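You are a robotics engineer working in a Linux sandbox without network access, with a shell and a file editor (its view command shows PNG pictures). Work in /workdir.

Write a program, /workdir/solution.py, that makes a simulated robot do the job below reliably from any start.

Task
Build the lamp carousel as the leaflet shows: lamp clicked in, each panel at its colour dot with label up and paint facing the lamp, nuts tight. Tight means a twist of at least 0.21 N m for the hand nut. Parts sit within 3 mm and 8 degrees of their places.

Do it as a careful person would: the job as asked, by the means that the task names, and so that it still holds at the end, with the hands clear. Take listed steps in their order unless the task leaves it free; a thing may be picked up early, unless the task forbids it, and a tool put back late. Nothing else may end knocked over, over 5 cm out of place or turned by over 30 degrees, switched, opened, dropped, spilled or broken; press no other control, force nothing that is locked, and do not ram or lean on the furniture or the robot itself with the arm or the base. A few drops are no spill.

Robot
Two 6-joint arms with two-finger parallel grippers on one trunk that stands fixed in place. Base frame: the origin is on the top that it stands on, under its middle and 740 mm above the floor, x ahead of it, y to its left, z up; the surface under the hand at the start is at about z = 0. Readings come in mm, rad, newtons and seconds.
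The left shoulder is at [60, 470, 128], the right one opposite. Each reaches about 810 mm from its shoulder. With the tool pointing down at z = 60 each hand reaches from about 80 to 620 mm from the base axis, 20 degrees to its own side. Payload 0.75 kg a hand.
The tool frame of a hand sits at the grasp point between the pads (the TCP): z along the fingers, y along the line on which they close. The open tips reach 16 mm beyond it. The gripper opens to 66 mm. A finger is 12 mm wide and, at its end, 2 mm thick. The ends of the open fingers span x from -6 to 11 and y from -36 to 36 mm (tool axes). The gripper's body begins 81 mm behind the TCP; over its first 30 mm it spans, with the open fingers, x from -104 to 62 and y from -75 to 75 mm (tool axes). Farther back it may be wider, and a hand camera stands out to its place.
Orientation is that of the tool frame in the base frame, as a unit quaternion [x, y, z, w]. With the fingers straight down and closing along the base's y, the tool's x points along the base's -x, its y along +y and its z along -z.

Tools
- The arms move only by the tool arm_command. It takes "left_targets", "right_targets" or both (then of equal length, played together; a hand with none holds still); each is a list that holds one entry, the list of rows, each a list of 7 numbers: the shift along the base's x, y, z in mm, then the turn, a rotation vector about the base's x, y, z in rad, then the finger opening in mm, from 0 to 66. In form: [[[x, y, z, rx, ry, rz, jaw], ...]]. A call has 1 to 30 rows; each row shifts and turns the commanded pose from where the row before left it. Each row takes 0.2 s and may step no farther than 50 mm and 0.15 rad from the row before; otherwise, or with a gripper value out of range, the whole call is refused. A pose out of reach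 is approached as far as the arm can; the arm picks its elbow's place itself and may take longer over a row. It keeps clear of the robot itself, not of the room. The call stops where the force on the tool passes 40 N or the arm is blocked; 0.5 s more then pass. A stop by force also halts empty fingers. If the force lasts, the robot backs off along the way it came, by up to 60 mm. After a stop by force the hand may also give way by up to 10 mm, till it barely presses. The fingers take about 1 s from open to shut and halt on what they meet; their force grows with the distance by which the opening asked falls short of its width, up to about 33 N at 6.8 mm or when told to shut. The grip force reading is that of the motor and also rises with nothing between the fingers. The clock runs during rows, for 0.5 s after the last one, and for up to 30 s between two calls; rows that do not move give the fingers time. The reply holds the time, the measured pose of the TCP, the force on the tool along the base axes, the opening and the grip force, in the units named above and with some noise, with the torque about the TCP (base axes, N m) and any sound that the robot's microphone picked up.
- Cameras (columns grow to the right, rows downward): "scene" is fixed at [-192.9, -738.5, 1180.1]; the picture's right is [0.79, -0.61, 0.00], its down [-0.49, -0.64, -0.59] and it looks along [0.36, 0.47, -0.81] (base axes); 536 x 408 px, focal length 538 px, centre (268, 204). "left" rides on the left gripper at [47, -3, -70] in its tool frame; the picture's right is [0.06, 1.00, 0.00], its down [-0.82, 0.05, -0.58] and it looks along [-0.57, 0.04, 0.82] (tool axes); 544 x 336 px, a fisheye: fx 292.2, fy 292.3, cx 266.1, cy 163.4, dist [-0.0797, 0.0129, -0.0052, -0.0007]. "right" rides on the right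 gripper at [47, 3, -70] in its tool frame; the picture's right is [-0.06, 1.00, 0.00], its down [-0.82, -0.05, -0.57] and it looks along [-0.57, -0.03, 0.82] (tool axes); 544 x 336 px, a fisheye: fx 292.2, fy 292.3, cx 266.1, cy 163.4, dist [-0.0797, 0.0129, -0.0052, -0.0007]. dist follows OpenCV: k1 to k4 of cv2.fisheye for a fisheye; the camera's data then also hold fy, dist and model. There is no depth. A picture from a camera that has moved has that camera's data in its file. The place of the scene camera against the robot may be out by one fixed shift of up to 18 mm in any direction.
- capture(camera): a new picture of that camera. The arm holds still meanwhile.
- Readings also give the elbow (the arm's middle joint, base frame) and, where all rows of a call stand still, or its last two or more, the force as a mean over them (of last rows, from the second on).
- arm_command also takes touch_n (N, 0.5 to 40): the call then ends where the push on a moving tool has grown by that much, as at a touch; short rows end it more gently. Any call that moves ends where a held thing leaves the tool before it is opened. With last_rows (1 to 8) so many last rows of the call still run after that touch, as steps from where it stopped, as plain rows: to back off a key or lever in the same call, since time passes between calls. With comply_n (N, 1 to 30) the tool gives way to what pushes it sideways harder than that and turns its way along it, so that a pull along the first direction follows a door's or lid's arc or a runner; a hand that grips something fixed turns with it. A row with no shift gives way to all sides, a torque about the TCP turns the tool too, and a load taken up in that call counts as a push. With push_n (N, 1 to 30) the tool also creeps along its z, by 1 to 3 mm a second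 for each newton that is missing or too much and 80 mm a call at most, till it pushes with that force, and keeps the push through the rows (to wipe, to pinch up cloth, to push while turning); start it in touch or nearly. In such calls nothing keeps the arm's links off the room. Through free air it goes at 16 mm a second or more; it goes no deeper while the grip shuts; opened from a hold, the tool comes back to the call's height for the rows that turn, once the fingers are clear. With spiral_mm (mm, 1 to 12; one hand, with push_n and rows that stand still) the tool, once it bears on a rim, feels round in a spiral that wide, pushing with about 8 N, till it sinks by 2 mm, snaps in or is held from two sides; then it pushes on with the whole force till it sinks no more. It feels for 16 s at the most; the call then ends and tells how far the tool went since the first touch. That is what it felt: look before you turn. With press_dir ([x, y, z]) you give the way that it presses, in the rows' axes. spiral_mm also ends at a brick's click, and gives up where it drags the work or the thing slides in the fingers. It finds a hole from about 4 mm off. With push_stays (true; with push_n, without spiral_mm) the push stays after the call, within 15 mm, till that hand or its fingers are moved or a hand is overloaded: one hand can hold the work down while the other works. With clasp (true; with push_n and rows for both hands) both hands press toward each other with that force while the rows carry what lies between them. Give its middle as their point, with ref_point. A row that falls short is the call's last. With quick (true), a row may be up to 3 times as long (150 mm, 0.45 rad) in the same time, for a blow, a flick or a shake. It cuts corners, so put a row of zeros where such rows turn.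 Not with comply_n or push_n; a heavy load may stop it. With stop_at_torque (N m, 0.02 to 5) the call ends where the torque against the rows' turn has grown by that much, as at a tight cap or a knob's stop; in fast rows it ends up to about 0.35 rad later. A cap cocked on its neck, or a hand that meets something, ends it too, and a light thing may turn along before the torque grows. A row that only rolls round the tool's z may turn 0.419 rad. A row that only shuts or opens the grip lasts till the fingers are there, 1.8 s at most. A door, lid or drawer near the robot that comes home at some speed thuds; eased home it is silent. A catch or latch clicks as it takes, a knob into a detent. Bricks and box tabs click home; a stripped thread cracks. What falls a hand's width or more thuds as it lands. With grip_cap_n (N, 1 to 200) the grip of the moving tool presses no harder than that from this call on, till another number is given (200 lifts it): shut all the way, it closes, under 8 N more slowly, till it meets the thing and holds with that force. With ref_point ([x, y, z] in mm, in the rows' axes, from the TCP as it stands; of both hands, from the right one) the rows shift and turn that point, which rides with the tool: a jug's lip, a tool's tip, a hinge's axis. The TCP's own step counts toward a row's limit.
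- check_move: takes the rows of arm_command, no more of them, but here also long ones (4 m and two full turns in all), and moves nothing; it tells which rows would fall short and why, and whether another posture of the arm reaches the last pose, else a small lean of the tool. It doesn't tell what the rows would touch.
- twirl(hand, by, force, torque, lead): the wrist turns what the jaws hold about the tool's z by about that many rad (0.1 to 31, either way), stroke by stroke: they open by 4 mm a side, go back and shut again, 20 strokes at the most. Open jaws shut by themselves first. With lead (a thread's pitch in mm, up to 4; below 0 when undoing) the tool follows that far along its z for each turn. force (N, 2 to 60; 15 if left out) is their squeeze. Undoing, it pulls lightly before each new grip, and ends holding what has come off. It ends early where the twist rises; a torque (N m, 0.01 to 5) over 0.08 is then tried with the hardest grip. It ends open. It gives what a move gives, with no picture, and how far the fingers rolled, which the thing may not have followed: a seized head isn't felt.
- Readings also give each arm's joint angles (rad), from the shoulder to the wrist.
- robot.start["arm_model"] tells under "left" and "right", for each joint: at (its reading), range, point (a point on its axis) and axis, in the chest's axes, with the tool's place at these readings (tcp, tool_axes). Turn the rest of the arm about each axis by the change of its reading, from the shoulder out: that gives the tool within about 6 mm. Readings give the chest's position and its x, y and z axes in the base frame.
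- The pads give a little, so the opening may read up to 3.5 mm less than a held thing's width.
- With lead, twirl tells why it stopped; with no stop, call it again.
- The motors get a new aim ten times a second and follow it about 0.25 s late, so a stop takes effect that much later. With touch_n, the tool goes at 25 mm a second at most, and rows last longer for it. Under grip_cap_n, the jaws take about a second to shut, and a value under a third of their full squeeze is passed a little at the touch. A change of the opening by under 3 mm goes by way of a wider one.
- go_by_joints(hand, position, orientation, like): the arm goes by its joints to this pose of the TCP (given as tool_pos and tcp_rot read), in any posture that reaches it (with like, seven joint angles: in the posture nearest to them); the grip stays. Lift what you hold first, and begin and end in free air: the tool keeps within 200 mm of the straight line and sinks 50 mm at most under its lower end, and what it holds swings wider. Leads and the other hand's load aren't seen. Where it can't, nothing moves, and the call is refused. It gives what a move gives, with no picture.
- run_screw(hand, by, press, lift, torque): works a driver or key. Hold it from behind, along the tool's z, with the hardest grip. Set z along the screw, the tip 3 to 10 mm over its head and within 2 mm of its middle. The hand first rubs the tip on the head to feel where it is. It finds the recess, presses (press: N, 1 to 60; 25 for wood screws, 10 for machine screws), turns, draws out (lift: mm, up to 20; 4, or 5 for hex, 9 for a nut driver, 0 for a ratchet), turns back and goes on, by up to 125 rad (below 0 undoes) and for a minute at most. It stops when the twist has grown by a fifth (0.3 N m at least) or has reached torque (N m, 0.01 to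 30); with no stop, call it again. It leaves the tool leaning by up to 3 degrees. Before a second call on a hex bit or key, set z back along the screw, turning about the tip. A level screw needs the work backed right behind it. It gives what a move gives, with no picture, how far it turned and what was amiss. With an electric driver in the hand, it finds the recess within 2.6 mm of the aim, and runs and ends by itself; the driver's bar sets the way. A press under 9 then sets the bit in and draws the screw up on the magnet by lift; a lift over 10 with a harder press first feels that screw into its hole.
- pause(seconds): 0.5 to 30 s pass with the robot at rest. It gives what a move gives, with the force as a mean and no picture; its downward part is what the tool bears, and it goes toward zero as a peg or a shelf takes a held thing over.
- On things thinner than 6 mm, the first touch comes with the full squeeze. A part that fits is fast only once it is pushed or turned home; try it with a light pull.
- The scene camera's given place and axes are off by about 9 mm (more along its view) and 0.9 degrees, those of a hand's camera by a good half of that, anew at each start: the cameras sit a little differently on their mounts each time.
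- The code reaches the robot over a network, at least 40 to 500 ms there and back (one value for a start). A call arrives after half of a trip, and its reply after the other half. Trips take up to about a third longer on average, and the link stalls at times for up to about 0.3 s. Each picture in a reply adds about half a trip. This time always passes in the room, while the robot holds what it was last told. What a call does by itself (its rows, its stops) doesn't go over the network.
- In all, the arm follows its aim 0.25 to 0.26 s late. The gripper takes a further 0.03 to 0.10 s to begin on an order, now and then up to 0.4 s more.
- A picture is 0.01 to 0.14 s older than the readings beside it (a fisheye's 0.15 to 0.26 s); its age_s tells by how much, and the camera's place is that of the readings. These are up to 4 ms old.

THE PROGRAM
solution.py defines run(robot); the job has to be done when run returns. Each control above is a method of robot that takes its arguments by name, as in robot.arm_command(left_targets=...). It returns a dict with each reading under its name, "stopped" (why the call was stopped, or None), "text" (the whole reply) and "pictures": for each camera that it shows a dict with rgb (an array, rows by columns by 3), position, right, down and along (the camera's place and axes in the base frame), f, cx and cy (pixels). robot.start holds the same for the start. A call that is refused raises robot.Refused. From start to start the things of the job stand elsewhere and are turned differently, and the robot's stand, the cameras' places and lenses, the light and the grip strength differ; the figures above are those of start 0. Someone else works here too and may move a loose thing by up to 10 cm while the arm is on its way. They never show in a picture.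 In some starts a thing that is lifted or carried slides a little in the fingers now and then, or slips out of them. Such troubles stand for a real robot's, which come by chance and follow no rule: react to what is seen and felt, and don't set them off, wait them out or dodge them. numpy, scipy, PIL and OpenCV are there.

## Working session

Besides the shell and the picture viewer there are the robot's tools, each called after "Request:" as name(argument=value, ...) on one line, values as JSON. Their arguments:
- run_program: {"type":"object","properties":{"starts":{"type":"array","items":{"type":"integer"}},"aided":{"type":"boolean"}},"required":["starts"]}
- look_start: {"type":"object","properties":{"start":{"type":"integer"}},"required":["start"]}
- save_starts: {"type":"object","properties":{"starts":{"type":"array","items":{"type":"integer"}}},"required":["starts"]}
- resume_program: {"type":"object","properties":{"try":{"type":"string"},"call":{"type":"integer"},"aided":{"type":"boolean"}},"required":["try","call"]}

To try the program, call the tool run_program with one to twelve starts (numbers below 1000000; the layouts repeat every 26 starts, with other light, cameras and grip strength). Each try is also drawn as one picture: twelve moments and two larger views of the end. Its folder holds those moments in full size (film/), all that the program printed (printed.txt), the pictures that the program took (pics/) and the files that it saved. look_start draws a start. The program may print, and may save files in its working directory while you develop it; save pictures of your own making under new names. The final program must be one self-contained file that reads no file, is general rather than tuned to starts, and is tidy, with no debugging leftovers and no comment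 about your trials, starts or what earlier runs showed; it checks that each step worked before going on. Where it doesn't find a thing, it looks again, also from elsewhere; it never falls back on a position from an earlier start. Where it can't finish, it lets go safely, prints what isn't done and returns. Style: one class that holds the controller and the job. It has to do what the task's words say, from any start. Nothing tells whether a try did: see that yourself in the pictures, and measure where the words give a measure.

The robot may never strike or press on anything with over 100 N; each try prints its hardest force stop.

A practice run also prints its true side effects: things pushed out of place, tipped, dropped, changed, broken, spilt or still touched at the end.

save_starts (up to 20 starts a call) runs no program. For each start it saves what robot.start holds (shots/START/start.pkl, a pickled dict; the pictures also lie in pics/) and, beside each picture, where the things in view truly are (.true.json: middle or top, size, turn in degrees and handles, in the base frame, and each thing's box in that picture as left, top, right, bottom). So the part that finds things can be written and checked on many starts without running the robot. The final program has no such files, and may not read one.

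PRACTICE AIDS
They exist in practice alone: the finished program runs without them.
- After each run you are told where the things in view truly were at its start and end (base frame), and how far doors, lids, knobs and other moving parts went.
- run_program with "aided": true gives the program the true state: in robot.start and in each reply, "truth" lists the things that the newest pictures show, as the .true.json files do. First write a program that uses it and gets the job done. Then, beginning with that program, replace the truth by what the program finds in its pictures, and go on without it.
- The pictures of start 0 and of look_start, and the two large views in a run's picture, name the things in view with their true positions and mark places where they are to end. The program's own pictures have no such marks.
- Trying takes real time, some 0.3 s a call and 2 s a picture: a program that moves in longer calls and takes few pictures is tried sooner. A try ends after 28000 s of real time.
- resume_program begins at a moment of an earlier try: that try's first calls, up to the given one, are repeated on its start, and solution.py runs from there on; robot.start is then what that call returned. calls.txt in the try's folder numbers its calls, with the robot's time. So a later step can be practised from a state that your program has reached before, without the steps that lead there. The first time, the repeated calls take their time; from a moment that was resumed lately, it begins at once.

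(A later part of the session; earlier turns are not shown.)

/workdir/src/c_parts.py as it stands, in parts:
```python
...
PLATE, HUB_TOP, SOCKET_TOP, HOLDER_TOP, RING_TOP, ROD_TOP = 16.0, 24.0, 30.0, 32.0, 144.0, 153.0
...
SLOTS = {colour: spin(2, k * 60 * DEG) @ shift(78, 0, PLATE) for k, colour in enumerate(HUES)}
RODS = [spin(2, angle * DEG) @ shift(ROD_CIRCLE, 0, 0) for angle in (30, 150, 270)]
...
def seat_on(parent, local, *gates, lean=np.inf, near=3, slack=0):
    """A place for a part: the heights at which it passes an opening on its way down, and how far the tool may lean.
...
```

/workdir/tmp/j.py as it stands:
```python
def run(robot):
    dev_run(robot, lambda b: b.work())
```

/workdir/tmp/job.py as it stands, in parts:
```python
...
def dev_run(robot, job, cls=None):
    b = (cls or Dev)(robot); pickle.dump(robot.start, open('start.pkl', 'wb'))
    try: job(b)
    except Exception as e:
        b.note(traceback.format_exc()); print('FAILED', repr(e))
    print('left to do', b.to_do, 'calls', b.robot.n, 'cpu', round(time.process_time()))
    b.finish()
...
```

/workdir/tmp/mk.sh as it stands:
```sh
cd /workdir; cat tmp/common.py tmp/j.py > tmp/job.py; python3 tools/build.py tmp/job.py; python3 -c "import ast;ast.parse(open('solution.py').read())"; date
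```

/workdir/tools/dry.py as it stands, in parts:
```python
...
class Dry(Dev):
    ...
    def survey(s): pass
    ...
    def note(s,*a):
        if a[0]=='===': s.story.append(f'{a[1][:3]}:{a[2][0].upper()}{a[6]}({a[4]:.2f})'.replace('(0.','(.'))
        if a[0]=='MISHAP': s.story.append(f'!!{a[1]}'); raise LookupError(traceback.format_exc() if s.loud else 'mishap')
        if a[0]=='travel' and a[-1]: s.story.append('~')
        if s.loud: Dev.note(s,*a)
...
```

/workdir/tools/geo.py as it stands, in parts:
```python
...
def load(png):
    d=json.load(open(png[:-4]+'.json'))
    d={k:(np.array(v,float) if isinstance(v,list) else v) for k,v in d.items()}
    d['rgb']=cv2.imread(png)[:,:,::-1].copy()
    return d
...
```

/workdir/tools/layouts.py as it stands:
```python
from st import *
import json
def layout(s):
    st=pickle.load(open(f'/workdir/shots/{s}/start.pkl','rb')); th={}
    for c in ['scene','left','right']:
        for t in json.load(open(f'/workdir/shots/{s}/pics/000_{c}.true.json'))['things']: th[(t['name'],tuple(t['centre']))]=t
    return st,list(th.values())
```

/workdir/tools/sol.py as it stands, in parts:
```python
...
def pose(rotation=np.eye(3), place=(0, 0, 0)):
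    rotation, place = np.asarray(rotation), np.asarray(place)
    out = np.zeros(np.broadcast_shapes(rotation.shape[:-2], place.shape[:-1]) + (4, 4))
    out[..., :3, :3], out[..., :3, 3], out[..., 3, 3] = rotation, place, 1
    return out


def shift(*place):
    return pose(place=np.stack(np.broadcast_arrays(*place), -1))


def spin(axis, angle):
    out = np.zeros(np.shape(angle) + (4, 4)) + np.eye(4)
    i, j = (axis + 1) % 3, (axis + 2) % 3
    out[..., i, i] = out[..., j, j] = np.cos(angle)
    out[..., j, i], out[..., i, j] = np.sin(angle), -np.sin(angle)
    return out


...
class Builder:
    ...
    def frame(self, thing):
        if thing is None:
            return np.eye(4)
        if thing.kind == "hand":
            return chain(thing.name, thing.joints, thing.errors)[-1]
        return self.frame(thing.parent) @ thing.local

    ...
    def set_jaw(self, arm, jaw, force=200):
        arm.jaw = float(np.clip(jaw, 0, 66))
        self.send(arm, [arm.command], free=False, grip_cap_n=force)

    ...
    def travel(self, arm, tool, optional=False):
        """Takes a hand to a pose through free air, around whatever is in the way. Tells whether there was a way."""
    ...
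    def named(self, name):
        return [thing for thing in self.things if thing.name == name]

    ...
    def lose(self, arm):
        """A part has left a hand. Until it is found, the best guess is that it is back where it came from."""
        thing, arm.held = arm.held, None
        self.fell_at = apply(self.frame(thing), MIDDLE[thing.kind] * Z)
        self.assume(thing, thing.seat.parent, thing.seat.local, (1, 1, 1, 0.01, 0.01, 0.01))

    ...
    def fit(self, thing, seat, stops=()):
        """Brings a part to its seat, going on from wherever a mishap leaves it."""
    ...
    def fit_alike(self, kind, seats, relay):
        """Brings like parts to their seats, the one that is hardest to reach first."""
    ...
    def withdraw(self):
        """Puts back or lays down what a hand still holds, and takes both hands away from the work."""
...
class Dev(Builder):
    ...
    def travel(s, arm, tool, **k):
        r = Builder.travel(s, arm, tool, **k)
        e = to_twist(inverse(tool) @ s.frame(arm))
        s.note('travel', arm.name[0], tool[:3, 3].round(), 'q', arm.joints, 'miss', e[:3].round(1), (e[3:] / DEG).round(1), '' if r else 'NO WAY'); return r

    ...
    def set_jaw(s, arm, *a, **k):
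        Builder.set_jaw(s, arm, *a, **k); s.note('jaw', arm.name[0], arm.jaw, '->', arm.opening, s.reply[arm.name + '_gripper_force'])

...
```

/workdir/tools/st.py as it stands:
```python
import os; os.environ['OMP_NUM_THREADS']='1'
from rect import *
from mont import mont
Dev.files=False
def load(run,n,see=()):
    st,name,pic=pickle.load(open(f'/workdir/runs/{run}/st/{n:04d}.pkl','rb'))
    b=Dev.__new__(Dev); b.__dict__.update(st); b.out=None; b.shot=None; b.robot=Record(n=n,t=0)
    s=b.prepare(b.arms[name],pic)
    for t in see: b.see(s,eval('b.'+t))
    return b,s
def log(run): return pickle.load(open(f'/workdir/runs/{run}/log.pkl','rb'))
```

```bash
cd /workdir; cat tmp/j_dropper.py; cat tmp/common.py; (python3 tmp/t.py 15 3 > tmp/t1.txt 2>&1 &) ; timeout 500 python3 tools/sv.py '028_start14*' 2>&1 | tail -20; sleep 45; cat tmp/t1.txt
```

```text
class Dropper(Dev):
    cap = 330; to_drop = (); armed = None
    def take(s, thing, move):
        Dev.take(s, thing, move)
        if any(t is thing for t in s.to_drop): s.to_drop = [t for t in s.to_drop if t is not thing]; s.armed = int(s.dice.choice([2, 3, 4, 5, 6, 8, 11, 14]))
    def send(s, arm, commands, *a, **k):
        if s.armed and arm.held:
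            n, s.armed = s.armed, None
            Dev.send(s, arm, commands[:n], *a, **k)
            s.note('DROP', arm.held.name, 'rows', n, 'from', s.frame(arm.held)[:3, 3].round())
            s.set_jaw(arm, min(66, arm.hold.width + 12)); s.robot.pause(seconds=1); s.set_jaw(arm, 0); s.lose(arm)
            raise RuntimeError('dropped on purpose')
        Dev.send(s, arm, commands, *a, **k)
    def regroup(s, thing):
        if s.robot.n > s.cap + 70: raise LookupError('out of calls')
        Dev.regroup(s, thing)
    def screw_down(s, nut, move):
        s.set_jaw(move.arm, 38); s.slide(move.arm, -35 * s.frame(move.arm)[:3, 2], PINCH)

def drops(b):
    L = layout_of(b.robot); b.dice = np.random.default_rng(int(abs(b.robot.start['left_tool_pos'][0] * 1000 + b.robot.start['right_tool_pos'][1] * 77)))
    b.survey()
    slots = {c + " panel": seat_on(b.base, slot, 16) for c, slot in SLOTS.items()}
    seats = {"lamp": seat_on(b.base, shift(0, 0, PLATE), 14), "narrow tube": seat_on(b.base, shift(0, 0, PLATE), 126, 14), "wide tube": seat_on(b.base, shift(0, 0, PLATE), 126, 8), "lid": seat_on(b.base, shift(0, 0, 123), 19), **slots}
    order = [STEPS[4:10], STEPS[:4], ['blue panel', 'nut', 'yellow panel', 'nut'], ['nut', 'spacer', 'nut', 'spacer']][L % 4]
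    b.to_do = list(order); rods = list(RODS); used = []
    try:
        for name in order:
            if b.robot.n > b.cap - 70: break
            if name in seats:
                thing, seat = b.named(name)[0], seats[name]; stops = [slots[e] for e in STEPS[4:10] if name in slots and e != name and not any(u.name == e for u in used)]
            else:
                opts = [(t, k, seat_on(b.base, r @ shift(0, 0, 150), 3, lean=7 * DEG) if name == 'nut' else seat_on(b.base, r @ shift(0, 0, PLATE), 137)) for k, r in enumerate(rods) for t in b.named(name) if not any(t is u for u in used)]
                thing, k, seat = max(opts, key=lambda o: b.plan(o[0], o[2]).merit); rods.pop(k); stops = []
            b.to_drop = [thing]; used.append(thing); b.fit(thing, seat, stops); b.to_do.remove(name); b.note('DONE', name); print('done', name, b.robot.n)
    finally:
        b.armed = None; b.withdraw()

def run(robot):
    dev_run(robot, drops, Dropper)

def layout_of(robot):
    import json, glob
    tr = robot.start['truth']; tr = tr['things'] if isinstance(tr, dict) else tr
    B = [t for t in tr if t['name'] == 'carousel base'][0]['centre'][:2]; R = [t for t in tr if t['name'] == 'top ring'][0]['centre'][:2]
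    return int(np.argmin(length(np.array(LAYOUTS) - (B + R))))


def dev_run(robot, job, cls=None):
    b = (cls or Dev)(robot); pickle.dump(robot.start, open('start.pkl', 'wb'))
    try: job(b)
    except Exception as e:
        b.note(traceback.format_exc()); print('FAILED', repr(e))
    print('left to do', b.to_do, 'calls', b.robot.n, 'cpu', round(time.process_time()))
    b.finish()
LAYOUTS = [[191.0, -5.0, 323.0, 326.0], [290.0, -11.0, 465.0, 264.0], [249.0, -23.0, 416.0, 347.0], [270.0, -21.0, 427.0, 294.0], [284.0, -12.0, 486.0, 298.0], [267.0, -5.0, 436.0, 313.0], [237.0, 39.0, 415.0, 366.0], [210.0, -27.0, 404.0, 282.0], [261.0, -25.0, 485.0, 308.0], [254.0, -12.0, 448.0, 298.0], [285.0, 0.0, 435.0, 285.0], [215.0, 34.0, 418.0, 351.0], [285.0, 0.0, 505.0, 280.0], [284.0, 42.0, 425.0, 336.0], [287.0, -61.0, 439.0, 222.0], [346.0, -65.0, 496.0, 228.0], [322.0, -15.0, 469.0, 299.0], [304.0, -8.0, 478.0, 291.0], [281.0, -7.0, 477.0, 280.0], [268.0, -12.0, 438.0, 272.0], [322.0, -19.0, 494.0, 295.0], [285.0, 0.0, 451.0, 279.0], [263.0, -20.0, 467.0, 277.0], [249.0, -20.0, 447.0, 316.0], [285.0, -100.0, 470.0, 220.0], [308.0, 32.0, 428.0, 341.0]]
028_start146 ok cpu8 base 7/-0, leaflet[ 498. -174.]-2, ring 11/-1, ring stand[473. 291.]27, lamp rack[ 373. -261.]-0, lamp 7, spacer 7, spacer 7, spacer 7, panel rack[243. 285.]-2, yellow 12/-1, green  8/-1, blue p 10/-1, purple 12/-1, red pa 12/-1, orange 11/-1, wide t 4, narrow 7, lid 7, nut 6/-1, nut?[ 152. -202.], nut?[ 133. -322.]
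028_start147 look_at cpu16 base 2/1, leaflet[ 470. -110.]-8, ring 6/1, ring stand[474. 292.]45, lamp rack[ 385. -260.]-3, lamp 3, spacer 2, spacer 2, spacer 1, panel rack[226. 228.]23, wide t 2, narrow 2, lid 1, nut 1/1, nut?[ 288. -286.], nut?[ 156. -361.]
028_start148 look_at cpu22 base 4/-1, leaflet[498. -86.]0, ring 10/-1, ring stand[480. 273.]48, lamp rack[ 348. -266.]5, lamp 5, spacer 6, spacer 6, spacer 7, panel rack[245. 276.]168, wide t 4, narrow 4, lid 8
028_start149 look_at cpu27 base 4/-1, leaflet[ 502. -102.]0, ring 7/-1, ring stand[436. 267.]48, lamp rack[ 423. -273.]-2, lamp 7, spacer 8, spacer 8, spacer 8, panel rack[185. 247.]-1, wide tube?[  53. -327.]
Stopped: mishap. Not done: nut, nut, nut.
15 cpu47 calls 852 t1416 lam:R0(1.00) nar:R8(.95) wid:R8(.96) lid:R0(.40) blu:R24(.49) <r 0.24 0.53 h0.0> Sr0(1.00) yel:L10(.46) yel:R0(.86) <r 0.34 0.53 h0.0> Sr0(0.94) red:L24(.67) <r 0.29 0.62 h0.0> Sr0(0.95) ora:L24(.66) <l 0.32 0.59 h0.0> Sr24(0.73) gre:L8(.89) <l 0.30 0.70 h0.0> Sl8(0.89) pur:L8(.76) <l 0.28 0.60 h0.0> Sr0(1.00) spa:R16(.06) spa:L40(.10) spa:R16(.56) spa:R16(.56) <r 0.31 0.59 h0.0> Sr0(0.94) <r 0.35 0.55 h0.0> Sr0(1.00) <l -0.32 0.59 h0.0> Sr24(0.73) <l 0.29 0.51 h0.0> Sl8(0.89) <r 0.33 0.55 h0.0> Sr0(1.00) <r 0.32 0.57 h0.0> Sr0(0.95) rin:L16(.45) nut:R0(.01) nut:L12(.01) !!the nut doesn't go in BAD 0 []
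```

```bash
cd /workdir; cat tools/dry.py; cat tmp/t1.txt | tail -1 | cut -c1-1200
```

```text
# dry.py layouts... : the whole job against an ideal kinematic stand-in, to catch code errors and planning dead ends
import sys; sys.path.insert(0,'/workdir/tools')
from layouts import *
class Mock:
    Refused=KeyError
    def __init__(s,st):
        s.start=st; s.cmd={k:Builder.tool_reading(st,k) for k in SHOULDER}; s.q={k:solve_joints(k,s.cmd[k])[0] for k in SHOULDER}; s.w={k:66. for k in SHOULDER}; s.frozen=False; s.width=0; s.t=0; s.twist=0.06
    def reply(s):
        r={'stopped':None,'text':'','time_s':s.t,'heard':'snap'}
        for k in SHOULDER:
            T=chain(k,s.q[k])[-1]; r.update({k+'_tool_pos':T[:3,3].tolist(),k+'_tcp_rot':Rotation.from_matrix(T[:3,:3]).as_quat().tolist(),k+'_width':s.w[k],k+'_gripper_force':0,k+'_contact_force':[0,0,0],k+'_torque':[0,0,s.twist]})
        return r
    def arm_command(s,**kw):
        for k in SHOULDER:
            rows=kw.get(k+'_targets',[[]])[0]; assert len(rows)<=30
            for row in rows:
                assert length(np.array(row[:3]))<=50 and length(np.array(row[3:6]))<=0.15,row
                s.cmd[k]=pose(Rotation.from_rotvec(row[3:6]).as_matrix()@s.cmd[k][:3,:3],s.cmd[k][:3,3]+row[:3]); a,m=solve_joints(k,s.cmd[k]); s.t+=0.2
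                if m<0.8 or (a<JOINT_LOW-0.02).any() or (a>JOINT_HIGH+0.02).any(): s.bad.append((k,a.round(2).tolist(),round(m,1)))
                sag,fr=trailing(k,a)
                if not s.frozen: s.q[k]=np.clip(s.q[k],a-sag-fr,a-sag+fr)
                s.w[k]=row[6] if row[6]>0 else s.width
        s.t+=0.7; return s.reply()
    def go_by_joints(s,hand,position,orientation): return s.reply()
    def capture(s,camera): s.t+=0.4; return {}
class Dry(Dev):
    def snap(s,arm): s.robot.capture(camera=arm.name); return Record(arm=arm)
    def see(s,shot,thing,*a,**k):
        s.correct(thing,shot.arm.camera,np.zeros(6),np.diag(np.repeat([0.6,0.006],3)**-2.)); return True
    def shut_on(s,arm,thing,force): s.robot.r.width=arm.hold.width-0.5; Dev.shut_on(s,arm,thing,force)
    def slide(s,arm,way,*a,**k):
        s.robot.r.frozen=sys._getframe(1).f_code.co_name=='bites'; Dev.slide(s,arm,way,*a,**k); s.robot.r.frozen=False
    def turn_nut(s,arm,nut,angle): s.robot.r.twist=0.06+np.clip(0.6*(nut.turned+angle-38),0,0.28); return Dev.turn_nut(s,arm,nut,angle)
    def survey(s): pass
    def real(s,t): pass
    def match(s,*a): return None
    def note(s,*a):
        if a[0]=='===': s.story.append(f'{a[1][:3]}:{a[2][0].upper()}{a[6]}({a[4]:.2f})'.replace('(0.','(.'))
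        if a[0]=='MISHAP': s.story.append(f'!!{a[1]}'); raise LookupError(traceback.format_exc() if s.loud else 'mishap')
        if a[0]=='travel' and a[-1]: s.story.append('~')
        if s.loud: Dev.note(s,*a)
    def watch(s,*a):
        r=Dev.watch(s,*a)
        if not r: s.story.append('(no watch)')
        return r
def setup(k,loud=False):
    st,tr=layout(k); m=Mock(st); m.bad=[]; b=Dry(m); b.story=[]; b.loud=loud; b.from_truth(tr)
    for arm in b.arms.values():
        s=develop(st['pictures'][arm.name],MAT); s.arm=arm; arm.window=Record(lens=s.lens,free=s.free&~b.finger_mask(s,66))
    b.stand=b.add('ring stand',shift(0,0,-14)@b.ring.local@spin(2,45*DEG),np.zeros(6))
    pts=np.vstack([balls(placed(b.frame(t),SOLIDS[t.kind])) for t in b.things])
    for x in range(380,600,10):
        fr=shift(x,b.base.local[1,3]-75,0)
        if min((distance_to(so,pts[:,:3])-pts[:,3]).min() for so in placed(fr,SOLIDS['leaflet']))>25 and x>b.base.local[0,3]+143: break
    b.add('leaflet',fr,np.zeros(6))
    while len(b.named('nut'))<3:
        p=b.rng.uniform((50,-350,0),(300,-150,0))
        if clearance((p+13*Z)[None,None],0,b.solids(),60)[0]>12.9 and min(distance_to(so,(p+13*Z)[None])[0] for so in b.solids())>45: b.add('nut',pose(place=p),(2,2,.02,1e-4,1e-4,.1)).seat=seat_on(None,pose(place=p),0)
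    return b,m
if __name__=='__main__':
  for k in map(int,[a for a in sys.argv[1:] if a.isdigit()]):
    t0=time.process_time(); b,m=setup(k,'v' in sys.argv); Dev.quiet=not b.loud
    for arm in b.arms.values(): b.park(arm)
    b.work(); print(k,f'cpu{time.process_time()-t0:.0f} calls {b.robot.n} t{m.t:.0f}',' '.join(b.story),'BAD',len(m.bad),m.bad[:2],flush=True)
15 cpu47 calls 852 t1416 lam:R0(1.00) nar:R8(.95) wid:R8(.96) lid:R0(.40) blu:R24(.49) <r 0.24 0.53 h0.0> Sr0(1.00) yel:L10(.46) yel:R0(.86) <r 0.34 0.53 h0.0> Sr0(0.94) red:L24(.67) <r 0.29 0.62 h0.0> Sr0(0.95) ora:L24(.66) <l 0.32 0.59 h0.0> Sr24(0.73) gre:L8(.89) <l 0.30 0.70 h0.0> Sl8(0.89) pur:L8(.76) <l 0.28 0.60 h0.0> Sr0(1.00) spa:R16(.06) spa:L40(.10) spa:R16(.56) spa:R16(.56) <r 0.31 0.59 h0.0> Sr0(0.94) <r 0.35 0.55 h0.0> Sr0(1.00) <l -0.32 0.59 h0.0> Sr24(0.73) <l 0.29 0.51 h0.0> Sl8(0.89) <r 0.33 0.55 h0.0> Sr0(1.00) <r 0.32 0.57 h0.0> Sr0(0.95) rin:L16(.45) nut:R0(.01) nut:L12(.01) !!the nut doesn't go in BAD 0 []
```

```bash
cd /workdir; sed -i "s/co_name=='bites'/co_name=='holds_fast'/" tools/dry.py; cp tmp/j.py tmp/j_plain.py; cat > tmp/j_ring.py <<'E'

class Tester(Dev):
    deaf = True; fail_once = (); drop = None
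    def read(s, reply):
        Dev.read(s, reply)
        if s.deaf: s.clicked = False
    def lower(s, arm, *a):
        if arm.held.kind == 'ring' and s.drop is not None:
            way, s.drop = s.drop, None
            s.travel(arm, pose(place=way) @ s.frame(arm) @ spin(2, 0.3))
            s.note('DROP'); s.set_jaw(arm, 50); s.robot.pause(seconds=1); s.set_jaw(arm, 0); s.lose(arm)
            raise RuntimeError('dropped on purpose')
        if arm.held.kind in s.fail_once:
            s.fail_once = [k for k in s.fail_once if k != arm.held.kind]
            if arm.held.kind == 'ring': arm.held.local = arm.held.local @ spin(2, 0.4)
            else: arm.held.local = arm.held.local @ shift(2.5, 4, 0) @ spin(1, -0.02)
            raise RuntimeError('failed on purpose')
        return Dev.lower(s, arm, *a)

def job(b):
    dice = np.random.default_rng(int(abs(b.robot.start['left_tool_pos'][0] * 1000 + b.robot.start['right_tool_pos'][1] * 77)))
    b.survey(); b.fail_once = ['panel', 'ring', 'wide tube']; b.drop = np.r_[dice.uniform(-40, 20), dice.choice([25, -30, -170]), 10]
    try:
        b.fit(*b.named('lamp'), seat_on(b.base, shift(0, 0, PLATE), 14))
        b.fit(*b.named('wide tube'), seat_on(b.base, shift(0, 0, PLATE), 126, 8))
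        b.fit(*b.named('blue panel'), seat_on(b.base, SLOTS['blue'], 16))
        b.fit_alike("spacer", [seat_on(b.base, rod @ shift(0, 0, PLATE), ROD_TOP - PLATE, near=10) for rod in RODS], True)
        b.fit(*b.named("ring"), seat_on(b.base, shift(0, 0, RING_TOP - 6), ROD_TOP - RING_TOP + 6))
    finally:
        b.withdraw()

def run(robot):
    dev_run(robot, job, Tester)
E
cp tmp/j_ring.py tmp/j.py; bash tmp/mk.sh
```

```text
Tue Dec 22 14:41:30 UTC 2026
```

Request:
run_program(starts=[149,170,155,148])

```text
start 149: the program ran to its end; ended at 521 s after 263 calls; force stops 2, the hardest at 48 N; side effects: xen blue is still touched; picture: runs/029_start149/film.png
truly, at the start (base frame, mm): carousel base middle [268.0, -12.0, 77.0], turned -94.0 degrees; red exposure panel middle [218.0, 250.0, 68.0], turned -90.0 degrees; yellow exposure panel middle [142.0, 312.0, 68.0], turned -90.0 degrees; blue exposure panel middle [142.0, 188.0, 68.0], turned -90.0 degrees; orange exposure panel middle [218.0, 188.0, 68.0], turned -90.0 degrees; green exposure panel middle [146.0, 250.0, 68.0], turned -90.0 degrees; purple exposure panel middle [218.0, 312.0, 68.0], turned -90.0 degrees; narrow filter tube middle [484.0, -446.0, 57.0], turned 37.0 degrees; wide filter tube middle [95.0, -324.0, 57.0], turned 179.0 degrees; filter lid middle [331.0, -194.0, 9.0], turned -64.0 degrees; spacer tube middle [427.0, -240.0, 67.0], turned -91.0 degrees; spacer tube middle [426.0, -292.0, 67.0], turned -91.0 degrees; spacer tube middle [425.0, -344.0, 67.0], turned -91.0 degrees; top ring middle [438.0, 272.0, 17.0], turned -87.0 degrees; xenon lamp middle [428.0, -188.0, 69.0], turned -91.0 degrees; hand nut middle [260.0, -181.0, 8.0], turned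 -149.0 degrees
truly, at the end (base frame, mm): carousel base middle [268.0, -12.0, 77.0], turned -94.0 degrees; yellow exposure panel middle [143.0, 313.0, 68.0], turned -91.0 degrees; blue exposure panel middle [176.0, 247.0, 208.0], turned -97.0 degrees; orange exposure panel middle [217.0, 188.0, 68.0], turned -91.0 degrees; green exposure panel middle [146.0, 251.0, 68.0], turned -91.0 degrees; narrow filter tube middle [484.0, -446.0, 57.0], turned 37.0 degrees; wide filter tube middle [269.0, -11.0, 73.0], turned -66.0 degrees; filter lid middle [331.0, -194.0, 9.0], turned -64.0 degrees; spacer tube middle [427.0, -241.0, 67.0], turned -91.0 degrees; spacer tube middle [426.0, -293.0, 67.0], turned -91.0 degrees; spacer tube middle [425.0, -345.0, 67.0], turned -91.0 degrees; top ring middle [438.0, 272.0, 17.0], turned -87.0 degrees; xenon lamp middle [268.0, -12.0, 79.0], turned -64.0 degrees; hand nut middle [260.0, -181.0, 8.0], turned -149.0 degrees; hand nut middle [89.0, -93.0, 8.0], turned 91.0 degrees; hand nut middle [215.0, -278.0, 8.0], turned -112.0 degrees
Trying again: failed on purpose.
Trying again: failed on purpose.
Trying again: found no place to look from.
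Trying again: found no place to look from.
Trying again: the left arm stopped: out of reach.
Trying again: the left arm stopped: stopped in row 10 (right hand): the force on the tool passed its limit at 40 N (the readings are from after the stop) (hand on the other arm); the commanded pose is now the measured one.
Trying again: the left arm stopped: out of reach.
Trying again: the right arm stopped: out of reach.
Trying again: the right arm stopped: out of reach.
Trying again: the left arm stopped: out of reach.
Trying again: the left arm stopped: out of reach.
FAILED RuntimeError('gave up on the blue panel')
left to do ['lamp', 'narrow tube', 'wide tube', 'lid', 'blue panel', 'yellow panel', 'red panel', 'orange panel', 'green panel', 'purple panel', 'spacer', 'spacer', 'spacer', 'ring', 'nut', 'nut', 'nut'] calls 263 cpu 33

start 170: the program ran to its end; ended at 355 s after 148 calls; force stops 0; side effects: none; picture: runs/029_start170/film.png
truly, at the start (base frame, mm): carousel base middle [287.0, -61.0, 77.0], turned -86.0 degrees; red exposure panel middle [213.0, 221.0, 68.0], turned -60.0 degrees; yellow exposure panel middle [116.0, 237.0, 68.0], turned -60.0 degrees; blue exposure panel middle [178.0, 130.0, 68.0], turned -60.0 degrees; orange exposure panel middle [244.0, 167.0, 68.0], turned -60.0 degrees; green exposure panel middle [150.0, 185.0, 68.0], turned -60.0 degrees; purple exposure panel middle [182.0, 275.0, 68.0], turned -60.0 degrees; narrow filter tube middle [258.0, -503.0, 57.0], turned -62.0 degrees; wide filter tube middle [470.0, -444.0, 57.0], turned -123.0 degrees; filter lid middle [179.0, -299.0, 9.0], turned -10.0 degrees; spacer tube middle [387.0, -271.0, 67.0], turned -86.0 degrees; spacer tube middle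 [391.0, -323.0, 67.0], turned -86.0 degrees; spacer tube middle [395.0, -375.0, 67.0], turned -86.0 degrees; top ring middle [439.0, 222.0, 17.0], turned -80.0 degrees; xenon lamp middle [384.0, -219.0, 69.0], turned -86.0 degrees; hand nut middle [102.0, -166.0, 8.0], turned -23.0 degrees
truly, at the end (base frame, mm): carousel base middle [287.0, -61.0, 77.0], turned -86.0 degrees; red exposure panel middle [213.0, 221.0, 68.0], turned -60.0 degrees; orange exposure panel middle [244.0, 167.0, 68.0], turned -60.0 degrees; purple exposure panel middle [182.0, 275.0, 68.0], turned -60.0 degrees; narrow filter tube middle [258.0, -503.0, 57.0], turned -62.0 degrees; wide filter tube middle [470.0, -442.0, 57.0], turned -127.0 degrees; filter lid middle [179.0, -299.0, 9.0], turned -10.0 degrees; spacer tube middle [387.0, -271.0, 67.0], turned -86.0 degrees; spacer tube middle [391.0, -323.0, 67.0], turned -86.0 degrees; spacer tube middle [394.0, -375.0, 67.0], turned -86.0 degrees; top ring middle [439.0, 222.0, 17.0], turned -80.0 degrees; xenon lamp middle [287.0, -61.0, 79.0], turned -56.0 degrees; hand nut middle [102.0, -166.0, 8.0], turned -23.0 degrees; hand nut middle [289.0, -264.0, 8.0], turned -85.0 degrees; hand nut middle [109.0, -307.0, 8.0], turned 17.0 degrees; lamp stand middle [389.0, -297.0, 20.0], turned -86.0 degrees
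Trying again: failed on purpose.
Trying again: found no place to look from.
Trying again: the right arm stopped: out of reach.
Trying again: the right arm stopped: out of reach.
Trying again: the left arm stopped: out of reach.
Trying again: the left arm stopped: out of reach.
Trying again: the left arm stopped: out of reach.
Trying again: the left arm stopped: out of reach.
Trying again: the left arm stopped: out of reach.
Trying again: the left arm stopped: out of reach.
FAILED RuntimeError('gave up on the wide tube')
left to do ['lamp', 'narrow tube', 'wide tube', 'lid', 'blue panel', 'yellow panel', 'red panel', 'orange panel', 'green panel', 'purple panel', 'spacer', 'spacer', 'spacer', 'ring', 'nut', 'nut', 'nut'] calls 148 cpu 17

start 155: the program ran to its end; ended at 617 s after 304 calls; force stops 0; side effects: xen blue is still touched; picture: runs/029_start155/film.png
truly, at the start (base frame, mm): carousel base middle [308.0, 32.0, 77.0], turned 90.0 degrees; red exposure panel middle [229.0, 298.0, 68.0], turned -73.0 degrees; yellow exposure panel middle [138.0, 336.0, 68.0], turned -73.0 degrees; blue exposure panel middle [174.0, 217.0, 68.0], turned -73.0 degrees; orange exposure panel middle [247.0, 239.0, 68.0], turned -73.0 degrees; green exposure panel middle [160.0, 278.0, 68.0], turned -73.0 degrees; purple exposure panel middle [211.0, 358.0, 68.0], turned -73.0 degrees; narrow filter tube middle [83.0, 60.0, 57.0], turned 116.0 degrees; wide filter tube middle [171.0, -191.0, 57.0], turned -90.0 degrees; filter lid middle [384.0, -132.0, 9.0], turned -130.0 degrees; spacer tube middle [268.0, -186.0, 67.0], turned -84.0 degrees; spacer tube middle [274.0, -238.0, 67.0], turned -84.0 degrees; spacer tube middle [280.0, -290.0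, 67.0], turned -84.0 degrees; top ring middle [428.0, 341.0, 17.0], turned -95.0 degrees; xenon lamp middle [263.0, -134.0, 69.0], turned -84.0 degrees; hand nut middle [163.0, -43.0, 8.0], turned 157.0 degrees
truly, at the end (base frame, mm): carousel base middle [308.0, 32.0, 77.0], turned 90.0 degrees; red exposure panel middle [229.0, 299.0, 68.0], turned -74.0 degrees; yellow exposure panel middle [138.0, 337.0, 68.0], turned -74.0 degrees; blue exposure panel middle [242.0, 69.0, 246.0], turned -126.0 degrees; orange exposure panel middle [246.0, 239.0, 68.0], turned -74.0 degrees; green exposure panel middle [160.0, 278.0, 68.0], turned -74.0 degrees; purple exposure panel middle [211.0, 358.0, 68.0], turned -74.0 degrees; narrow filter tube middle [83.0, 60.0, 57.0], turned 116.0 degrees; wide filter tube middle [308.0, 32.0, 73.0], turned -105.0 degrees; filter lid middle [384.0, -132.0, 9.0], turned -130.0 degrees; spacer tube middle [268.0, -187.0, 67.0], turned -83.0 degrees; spacer tube middle [274.0, -239.0, 67.0], turned -83.0 degrees; spacer tube middle [280.0, -290.0, 67.0], turned -83.0 degrees; top ring middle [428.0, 341.0, 17.0], turned -95.0 degrees; xenon lamp middle [308.0, 32.0, 79.0], turned -90.0 degrees; hand nut middle [163.0, -43.0, 8.0], turned 157.0 degrees
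Trying again: failed on purpose.
Trying again: failed on purpose.
Trying again: found no place to look from.
Trying again: found no place to look from.
Trying again: found no place to look from.
Trying again: found no place to look from.
Trying again: found no place to look from.
Trying again: found no place to look from.
Trying again: found no place to look from.
Trying again: found no place to look from.
Trying again: the left arm stopped: out of reach.
FAILED RuntimeError('gave up on the blue panel')
left to do ['lamp', 'narrow tube', 'wide tube', 'lid', 'blue panel', 'yellow panel', 'red panel', 'orange panel', 'green panel', 'purple panel', 'spacer', 'spacer', 'spacer', 'ring', 'nut', 'nut', 'nut'] calls 304 cpu 43

start 148: the program ran to its end; ended at 280 s after 127 calls; force stops 0; side effects: none; picture: runs/029_start148/film.png
truly, at the start (base frame, mm): carousel base middle [281.0, -7.0, 77.0], turned -87.0 degrees; red exposure panel middle [275.0, 272.0, 68.0], turned -101.0 degrees; yellow exposure panel middle [212.0, 348.0, 68.0], turned -101.0 degrees; blue exposure panel middle [189.0, 226.0, 68.0], turned -101.0 degrees; orange exposure panel middle [263.0, 211.0, 68.0], turned -101.0 degrees; green exposure panel middle [204.0, 286.0, 68.0], turned -101.0 degrees; purple exposure panel middle [287.0, 333.0, 68.0], turned -101.0 degrees; narrow filter tube middle [259.0, -168.0, 57.0], turned -73.0 degrees; wide filter tube middle [140.0, -353.0, 57.0], turned -88.0 degrees; filter lid middle [442.0, -331.0, 9.0], turned -163.0 degrees; spacer tube middle [348.0, -234.0, 67.0], turned -84.0 degrees; spacer tube middle [353.0, -286.0, 67.0], turned -84.0 degrees; spacer tube middle [358.0, -338.0, 67.0], turned -84.0 degrees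; top ring middle [477.0, 280.0, 17.0], turned -89.0 degrees; xenon lamp middle [343.0, -183.0, 69.0], turned -84.0 degrees; hand nut middle [94.0, -187.0, 8.0], turned 69.0 degrees
truly, at the end (base frame, mm): carousel base middle [281.0, -7.0, 77.0], turned -87.0 degrees; blue exposure panel middle [189.0, 226.0, 68.0], turned -101.0 degrees; orange exposure panel middle [263.0, 211.0, 68.0], turned -101.0 degrees; green exposure panel middle [204.0, 286.0, 68.0], turned -101.0 degrees; narrow filter tube middle [259.0, -168.0, 57.0], turned -73.0 degrees; wide filter tube middle [145.0, -322.0, 24.0], turned -22.0 degrees; filter lid middle [442.0, -331.0, 9.0], turned -163.0 degrees; spacer tube middle [347.0, -235.0, 67.0], turned -84.0 degrees; spacer tube middle [352.0, -287.0, 67.0], turned -84.0 degrees; spacer tube middle [358.0, -339.0, 67.0], turned -84.0 degrees; top ring middle [477.0, 280.0, 17.0], turned -89.0 degrees; xenon lamp middle [281.0, -7.0, 79.0], turned -72.0 degrees; hand nut middle [94.0, -187.0, 8.0], turned 69.0 degrees; hand nut middle [270.0, -258.0, 8.0], turned -169.0 degrees; hand nut middle [216.0, -296.0, 8.0], turned -133.0 degrees; lamp stand middle [350.0, -261.0, 20.0], turned -84.0 degrees
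Trying again: failed on purpose.
Trying again: the right arm stopped: out of reach.
Trying again: the left arm stopped: out of reach.
Trying again: the left arm stopped: out of reach.
Trying again: the left arm stopped: out of reach.
Trying again: the left arm stopped: out of reach.
Trying again: the left arm stopped: out of reach.
Trying again: the left arm stopped: out of reach.
Trying again: the left arm stopped: out of reach.
Trying again: the left arm stopped: out of reach.
FAILED RuntimeError('gave up on the wide tube')
left to do ['lamp', 'narrow tube', 'wide tube', 'lid', 'blue panel', 'yellow panel', 'red panel', 'orange panel', 'green panel', 'purple panel', 'spacer', 'spacer', 'spacer', 'ring', 'nut', 'nut', 'nut'] calls 127 cpu 16
```

```bash
cd /workdir; grep -v -E "sees|no view|confirm" runs/029_start148/dev.txt | sed -n '/on purpose/,$p' | cut -c1-220 | head -50; cat > tmp/s3.py <<'E'
import pickle,sys
L=pickle.load(open(f'runs/{sys.argv[1]}/log.pkl','rb'))
for n,name,k,r in L:
    if int(sys.argv[2])<=n<=int(sys.argv[3]):
        print(n,name,{a:(len(b[0]) if 'targets' in a else b) for a,b in k.items()},{a:b for a,b in r.items() if a in('stopped','left_tool_pos','right_tool_pos') or 'reach' in a or 'short' in a})
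        if any('reach' in a for a in r): print('    ',r['text'][:700].replace('\n',' | '))
E
python3 tmp/s3.py 029_start148 106 118; grep -h -B1 -A1 PULL runs/029*/dev.txt | cut -c1-150
```

```text
[87 187s cpu13] MISHAP failed on purpose
[88 191s cpu13] travel l [250. 370. 290.] q [-0.49 -0.46  1.82  0.01  1.81  0.01] miss [-0.1  0.1  0.6] [0.1 0.1 0.1] 
[90 199s cpu13] travel r [ 250. -370.  290.] q [ 0.46 -0.46  1.8   0.06  1.78 -0.02] miss [ 0.1 -0.  -0.8] [0.  0.1 0. ] 
[91 203s cpu13] travel l [230. 430. 330.] q [-0.42 -0.52  1.72  0.19  2.02  1.22] miss [ 0.6 -0.4 -0.6] [-0.1  0.2 -0.2] 
[93 208s cpu13] travel l [120. 300. 330.] q [-1.18 -0.49  1.7  -0.05  2.02 -0.86] miss [-0.7 -0.5 -0.7] [-0.1  0.   0. ] 
[95 212s cpu13] travel l [300. 180. 330.] q [-0.89  0.12  1.06  0.02  1.97  0.34] miss [ 0.3 -0.3 -1.8] [-0.1  0.2  0. ] 
[97 216s cpu13] travel l [330. 260. 330.] q [-0.77 -0.05  1.3   0.19  1.86  1.91] miss [-0.7  0.1 -0.2] [-0.1  0.1 -0. ] 
[99 223s cpu13] travel l [250. 370. 290.] q [-0.49 -0.46  1.81  0.01  1.81  0.02] miss [-2.   0.7 -1. ] [ 0.1 -0.   0.1] 
[100 229s cpu14] travel l [ 246. -181.  282.] q [-1.31  0.56  0.9   0.14  0.7  -0.14] miss [-0.4  2.6 -0.1] [ 0.1  0.2 -0.1] 
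[102 232s cpu14] travel l [ 167. -203.  284.] q [-1.52  0.6   0.86  0.56  0.75 -0.62] miss [-1.6 -1.3 -1.9] [-0.2 -0.1  0. ] 
[104 236s cpu14] travel l [ 305. -198.  210.] q [-1.07  0.87  0.6  -0.73  0.9   0.91] miss [-3.4  0.8 -2.2] [-0.2 -0.5  0.6] 
[107 246s cpu15] MISHAP the right arm stopped: out of reach
[108 247s cpu15] MISHAP the left arm stopped: out of reach
[109 248s cpu15] MISHAP the left arm stopped: out of reach
[110 249s cpu15] MISHAP the left arm stopped: out of reach
[111 250s cpu15] MISHAP the left arm stopped: out of reach
[112 251s cpu15] MISHAP the left arm stopped: out of reach
[113 253s cpu15] MISHAP the left arm stopped: out of reach
[114 254s cpu15] MISHAP the left arm stopped: out of reach
[115 255s cpu15] MISHAP the left arm stopped: out of reach
[118 265s cpu16] travel r [ 139. -349.  132.] q [ 1.   -0.4   2.35  0.06  1.53 -0.05] miss [-4.   3.8  0.7] [-0.6  0.6 -0.7] 
[120 268s cpu16] slide r [17.6 14.6 -5.4] miss [-1.9  1.2  1.7]
[120 268s cpu16] lower 9 [ -2.24   0.78  10.75 -12.44   9.53   0.54] [-2.9, -1.5, -1.6]
[121 269s cpu16] slide r [ 1.3 -2.  -6.5] miss [-2.3  1.2  1.4]
[121 269s cpu16] lower 4 [ -3.16  -0.03   5.57 -12.27   9.51   0.7 ] [1.0, 1.7, -0.4]
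[122 270s cpu16] slide r [ 1.8 -1.8 -5.3] miss [-2.4  1.5  2.8]
[122 270s cpu16] lower 0 [ -3.81  -0.3    3.06 -12.11   9.46   0.57] [-0.7, -0.5, 5.1]
[123 272s cpu16] slide r [ 2.4 -1.5 -2.8] miss [-2.2  3.2  2. ]
[123 272s cpu16] lower 0 [ -3.56   1.49   2.31 -11.82   9.22   0.69] [0.5, 0.6, 0.2]
[124 273s cpu16] jaw r 57.0 -> 57.0 0.1
[125 275s cpu16] slide r [ 6.6 10.7 32.7] miss [-2.4  1.9  0.6]
[126 276s cpu16] slide r [ 6.6 11.  32.6] miss [-0.3  4.1 -0.9]
[127 279s cpu16] travel r [ 250. -370.  290.] q [ 0.47 -0.45  1.8   0.07  1.77 -0.02] miss [-0.2  3.8 -0.3] [-0.6  0.2 -0.6] 
[127 279s cpu16] Traceback (most recent call last):
  File "solution.py", line 2502, in dev_run
    try: job(b)
         ~~~^^^
  File "solution.py", line 2532, in job
    b.fit(*b.named('wide tube'), seat_on(b.base, shift(0, 0, PLATE), 126, 8))
    ~~~~~^^^^^^^^^^^^^^^^^^^^^^^^^^^^^^^^^^^^^^^^^^^^^^^^^^^^^^^^^^^^^^^^^^^^
  File "solution.py", line 2310, in fit
    raise RuntimeError(f"gave up on the {thing.name}")
RuntimeError: gave up on the wide tube

106 arm_command {'right_targets': 30} {'stopped': None, 'left_tool_pos': [324.6, -188.6, 192.0], 'right_tool_pos': [242.1, -85.8, 356.4]}
107 arm_command {'right_targets': 11} {'stopped': None, 'left_tool_pos': [327.8, -187.4, 192.6], 'right_tool_pos': [265.0, -38.9, 316.2], 'right hand out of reach, approached as far as the arm can': 'row 5 (row 5: the arm would meet the other arm; short by 14.0 mm and 0.035 rad)'}
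     time_s: 246.1 | left_tool_pos: [327.8, -187.4, 192.6] | left_tcp_rot: [0.662, 0.572, -0.362, 0.323] | left_contact_force: [2.6, 3.9, -2.3] | left_torque: [-0.79, 0.16, -0.32] | left_width: 65.9 | left_gripper_force: 0.1 | left_joint angles: [1.037, 0.885, 0.0, 0.597, 0.726, 0.904, -0.913] | left_elbow: [197.5, 236.4, 271.4] | right_tool_pos: [265.0, -38.9, 316.2] | right_tcp_rot: [0.535, 0.816, 0.138, -0.169] | right_contact_force: [-4.2, -7.8, -1.5] | right_torque: [-0.05, -0.01, -0.37] | right_width: 47.3 | right_gripper_force: 18.7 | right_joint angles: [0.988, 0.258, 0.0, 0.995, 0.339, 1.599, 2.208] | right_elbow: [131.2, -355.1, 403.2] | right hand out of reach, approached as far as the arm can: row 5 (row 5: the arm wo
108 arm_command {'left_targets': 4} {'stopped': None, 'left_tool_pos': [327.9, -187.4, 192.7], 'left hand out of reach, approached as far as the arm can': 'row 1 (row 1: the arm would meet the other arm; short by 28.0 mm and 0.0 rad)', 'right_tool_pos': [265.3, -38.6, 315.9]}
     time_s: 247.2 | left_tool_pos: [327.9, -187.4, 192.7] | left_tcp_rot: [0.662, 0.572, -0.362, 0.323] | left_contact_force: [2.2, 4.7, -1.5] | left_torque: [-0.75, 0.09, -0.29] | left_width: 65.9 | left_gripper_force: 0.2 | left_joint angles: [1.037, 0.885, 0.0, 0.597, 0.726, 0.904, -0.913] | left_elbow: [196.1, 235.1, 270.9] | left hand out of reach, approached as far as the arm can: row 1 (row 1: the arm would meet the other arm; short by 28.0 mm and 0.0 rad) | right_tool_pos: [265.3, -38.6, 315.9] | right_tcp_rot: [0.536, 0.816, 0.138, -0.17] | right_contact_force: [-4.7, -8.8, -1.2] | right_torque: [-0.07, 0.05, -0.3] | right_width: 46.7 | right_gripper_force: 18.0 | right_joint angles: [0.988, 0.26, 0.0, 0.993, 0.339, 1
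109 arm_command {'left_targets': 4} {'stopped': None, 'left_tool_pos': [328.0, -187.3, 192.8], 'left hand out of reach, approached as far as the arm can': 'row 1 (row 1: the arm would meet the other arm; short by 31.0 mm and 0.0 rad)', 'right_tool_pos': [265.4, -38.5, 316.0]}
     time_s: 248.2 | left_tool_pos: [328.0, -187.3, 192.8] | left_tcp_rot: [0.662, 0.572, -0.361, 0.324] | left_contact_force: [3.0, 4.8, -2.1] | left_torque: [-0.71, 0.06, -0.29] | left_width: 65.9 | left_gripper_force: 0.2 | left_joint angles: [1.037, 0.885, 0.0, 0.597, 0.726, 0.904, -0.913] | left_elbow: [196.1, 235.1, 270.9] | left hand out of reach, approached as far as the arm can: row 1 (row 1: the arm would meet the other arm; short by 31.0 mm and 0.0 rad) | right_tool_pos: [265.4, -38.5, 316.0] | right_tcp_rot: [0.536, 0.816, 0.138, -0.17] | right_contact_force: [-4.4, -7.3, -1.6] | right_torque: [-0.08, 0.05, -0.36] | right_width: 46.7 | right_gripper_force: 18.4 | right_joint angles: [0.988, 0.26, 0.0, 0.991, 0.339, 
110 arm_command {'left_targets': 4} {'stopped': None, 'left_tool_pos': [328.1, -187.3, 192.9], 'left hand out of reach, approached as far as the arm can': 'row 1 (row 1: the arm would meet the other arm; short by 32.0 mm and 0.0 rad)', 'right_tool_pos': [265.4, -38.4, 316.0]}
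     time_s: 249.3 | left_tool_pos: [328.1, -187.3, 192.9] | left_tcp_rot: [0.662, 0.572, -0.361, 0.324] | left_contact_force: [1.9, 4.3, -1.7] | left_torque: [-0.64, 0.08, -0.31] | left_width: 65.9 | left_gripper_force: 0.1 | left_joint angles: [1.035, 0.885, 0.0, 0.597, 0.726, 0.904, -0.913] | left_elbow: [196.1, 235.1, 270.9] | left hand out of reach, approached as far as the arm can: row 1 (row 1: the arm would meet the other arm; short by 32.0 mm and 0.0 rad) | right_tool_pos: [265.4, -38.4, 316.0] | right_tcp_rot: [0.536, 0.816, 0.138, -0.17] | right_contact_force: [-3.4, -5.8, -1.6] | right_torque: [-0.08, 0.02, -0.33] | right_width: 46.7 | right_gripper_force: 18.8 | right_joint angles: [0.986, 0.26, 0.0, 0.991, 0.339, 
111 arm_command {'left_targets': 4} {'stopped': None, 'left_tool_pos': [328.2, -187.3, 193.1], 'left hand out of reach, approached as far as the arm can': 'row 1 (row 1: the arm would meet the other arm; short by 29.0 mm and 0.0 rad)', 'right_tool_pos': [265.5, -38.4, 316.1]}
     time_s: 250.4 | left_tool_pos: [328.2, -187.3, 193.1] | left_tcp_rot: [0.661, 0.572, -0.362, 0.324] | left_contact_force: [3.0, 3.9, -2.1] | left_torque: [-0.62, 0.06, -0.27] | left_width: 65.9 | left_gripper_force: 0.1 | left_joint angles: [1.035, 0.885, 0.0, 0.597, 0.726, 0.904, -0.913] | left_elbow: [196.1, 235.1, 270.9] | left hand out of reach, approached as far as the arm can: row 1 (row 1: the arm would meet the other arm; short by 29.0 mm and 0.0 rad) | right_tool_pos: [265.5, -38.4, 316.1] | right_tcp_rot: [0.536, 0.816, 0.138, -0.17] | right_contact_force: [-4.3, -6.9, -0.7] | right_torque: [-0.09, 0.04, -0.36] | right_width: 46.7 | right_gripper_force: 17.5 | right_joint angles: [0.986, 0.26, 0.0, 0.991, 0.339, 
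112 arm_command {'left_targets': 4} {'stopped': None, 'left_tool_pos': [328.4, -187.3, 193.1], 'left hand out of reach, approached as far as the arm can': 'row 1 (row 1: the arm would meet the other arm; short by 27.0 mm and 0.0 rad)', 'right_tool_pos': [265.5, -38.3, 316.2]}
     time_s: 251.4 | left_tool_pos: [328.4, -187.3, 193.1] | left_tcp_rot: [0.661, 0.572, -0.362, 0.324] | left_contact_force: [3.2, 3.3, -2.1] | left_torque: [-0.63, 0.09, -0.3] | left_width: 65.9 | left_gripper_force: 0.2 | left_joint angles: [1.035, 0.885, 0.0, 0.597, 0.726, 0.904, -0.913] | left_elbow: [196.1, 235.1, 270.9] | left hand out of reach, approached as far as the arm can: row 1 (row 1: the arm would meet the other arm; short by 27.0 mm and 0.0 rad) | right_tool_pos: [265.5, -38.3, 316.2] | right_tcp_rot: [0.536, 0.816, 0.138, -0.17] | right_contact_force: [-4.3, -7.4, 0.0] | right_torque: [-0.11, 0.04, -0.32] | right_width: 46.7 | right_gripper_force: 17.8 | right_joint angles: [0.986, 0.262, 0.0, 0.99, 0.339, 1.
113 arm_command {'left_targets': 4} {'stopped': None, 'left_tool_pos': [328.5, -187.3, 193.2], 'left hand out of reach, approached as far as the arm can': 'row 1 (row 1: the arm would meet the other arm; short by 30.0 mm and 0.0 rad)', 'right_tool_pos': [265.6, -38.3, 316.2]}
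     time_s: 252.6 | left_tool_pos: [328.5, -187.3, 193.2] | left_tcp_rot: [0.661, 0.572, -0.362, 0.324] | left_contact_force: [2.9, 4.0, -1.9] | left_torque: [-0.63, 0.07, -0.24] | left_width: 65.9 | left_gripper_force: 0.1 | left_joint angles: [1.035, 0.885, 0.0, 0.597, 0.726, 0.904, -0.913] | left_elbow: [196.1, 235.1, 270.9] | left hand out of reach, approached as far as the arm can: row 1 (row 1: the arm would meet the other arm; short by 30.0 mm and 0.0 rad) | right_tool_pos: [265.6, -38.3, 316.2] | right_tcp_rot: [0.536, 0.816, 0.138, -0.17] | right_contact_force: [-2.9, -7.2, -1.3] | right_torque: [-0.08, 0.05, -0.31] | right_width: 46.7 | right_gripper_force: 18.3 | right_joint angles: [0.986, 0.262, 0.0, 0.99, 0.34, 1
114 arm_command {'left_targets': 4} {'stopped': None, 'left_tool_pos': [328.5, -187.3, 193.3], 'left hand out of reach, approached as far as the arm can': 'row 1 (row 1: the arm would meet the other arm; short by 30.0 mm and 0.0 rad)', 'right_tool_pos': [265.6, -38.2, 316.3]}
     time_s: 253.7 | left_tool_pos: [328.5, -187.3, 193.3] | left_tcp_rot: [0.661, 0.572, -0.361, 0.325] | left_contact_force: [3.5, 3.6, -2.1] | left_torque: [-0.64, 0.08, -0.25] | left_width: 65.9 | left_gripper_force: 0.0 | left_joint angles: [1.035, 0.885, 0.0, 0.597, 0.726, 0.904, -0.913] | left_elbow: [196.1, 235.1, 270.9] | left hand out of reach, approached as far as the arm can: row 1 (row 1: the arm would meet the other arm; short by 30.0 mm and 0.0 rad) | right_tool_pos: [265.6, -38.2, 316.3] | right_tcp_rot: [0.536, 0.815, 0.138, -0.17] | right_contact_force: [-4.8, -6.0, -1.5] | right_torque: [-0.09, 0.04, -0.29] | right_width: 46.7 | right_gripper_force: 18.7 | right_joint angles: [0.986, 0.262, 0.0, 0.99, 0.34, 1
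115 arm_command {'left_targets': 4} {'stopped': None, 'left_tool_pos': [328.6, -187.3, 193.4], 'left hand out of reach, approached as far as the arm can': 'row 1 (row 1: the arm would meet the other arm; short by 29.0 mm and 0.0 rad)', 'right_tool_pos': [265.6, -38.2, 316.3]}
     time_s: 254.7 | left_tool_pos: [328.6, -187.3, 193.4] | left_tcp_rot: [0.661, 0.572, -0.361, 0.325] | left_contact_force: [2.9, 4.3, -1.7] | left_torque: [-0.63, 0.09, -0.28] | left_width: 65.9 | left_gripper_force: 0.1 | left_joint angles: [1.035, 0.885, 0.0, 0.597, 0.726, 0.904, -0.913] | left_elbow: [196.1, 235.1, 270.9] | left hand out of reach, approached as far as the arm can: row 1 (row 1: the arm would meet the other arm; short by 29.0 mm and 0.0 rad) | right_tool_pos: [265.6, -38.2, 316.3] | right_tcp_rot: [0.536, 0.815, 0.138, -0.17] | right_contact_force: [-3.8, -6.8, -0.4] | right_torque: [-0.1, 0.03, -0.36] | right_width: 46.7 | right_gripper_force: 18.4 | right_joint angles: [0.986, 0.262, 0.0, 0.99, 0.34, 1.
116 arm_command {'left_targets': 4} {'stopped': None, 'left_tool_pos': [328.6, -187.3, 193.5], 'left hand out of reach, approached as far as the arm can': 'row 1 (row 1: the arm would meet the other arm; short by 29.0 mm and 0.0 rad)', 'right_tool_pos': [265.7, -38.1, 316.4]}
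     time_s: 255.8 | left_tool_pos: [328.6, -187.3, 193.5] | left_tcp_rot: [0.661, 0.572, -0.361, 0.325] | left_contact_force: [2.9, 3.9, -2.3] | left_torque: [-0.63, 0.08, -0.27] | left_width: 65.9 | left_gripper_force: 0.1 | left_joint angles: [1.035, 0.885, 0.0, 0.597, 0.726, 0.904, -0.913] | left_elbow: [196.1, 235.1, 270.9] | left hand out of reach, approached as far as the arm can: row 1 (row 1: the arm would meet the other arm; short by 29.0 mm and 0.0 rad) | right_tool_pos: [265.7, -38.1, 316.4] | right_tcp_rot: [0.536, 0.815, 0.138, -0.17] | right_contact_force: [-3.1, -5.8, -0.5] | right_torque: [-0.08, 0.02, -0.29] | right_width: 46.7 | right_gripper_force: 18.5 | right_joint angles: [0.986, 0.262, 0.0, 0.99, 0.34, 1
117 arm_command {'right_targets': 30} {'stopped': None, 'left_tool_pos': [311.7, -193.9, 195.0], 'right_tool_pos': [84.1, -316.1, 204.3]}
118 arm_command {'right_targets': 5} {'stopped': None, 'left_tool_pos': [311.6, -193.9, 195.3], 'right_tool_pos': [131.5, -337.6, 129.3]}
[58 124s cpu10] slide r [0. 0. 5.] miss [ 0.1 -0.2 -4.9]
[58 124s cpu10] PULL 0.0 [-3.6, -5.1, -7.3]
[60 126s cpu10] jaw r 24.0 -> 24.2 0.1
--
[60 109s cpu12] slide r [0. 0. 5.] miss [ 0.  -0.3 -4.9]
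[60 109s cpu12] PULL 0.0 [-1.1, -3.4, -6.0]
[62 112s cpu12] jaw r 24.0 -> 24.5 0.0
--
[61 114s cpu10] slide r [0. 0. 5.] miss [-0.6 -0.9 -4.6]
[61 114s cpu10] PULL 0.4 [-1.4, -3.8, -3.0]
[63 116s cpu10] jaw r 24.0 -> 23.4 0.1
--
[54 118s cpu9] slide r [0. 0. 5.] miss [-0.2 -0.5 -4.9]
[54 118s cpu9] PULL 0.1 [-1.7, -2.5, -7.4]
[56 122s cpu9] jaw r 24.0 -> 23.3 0.1
```

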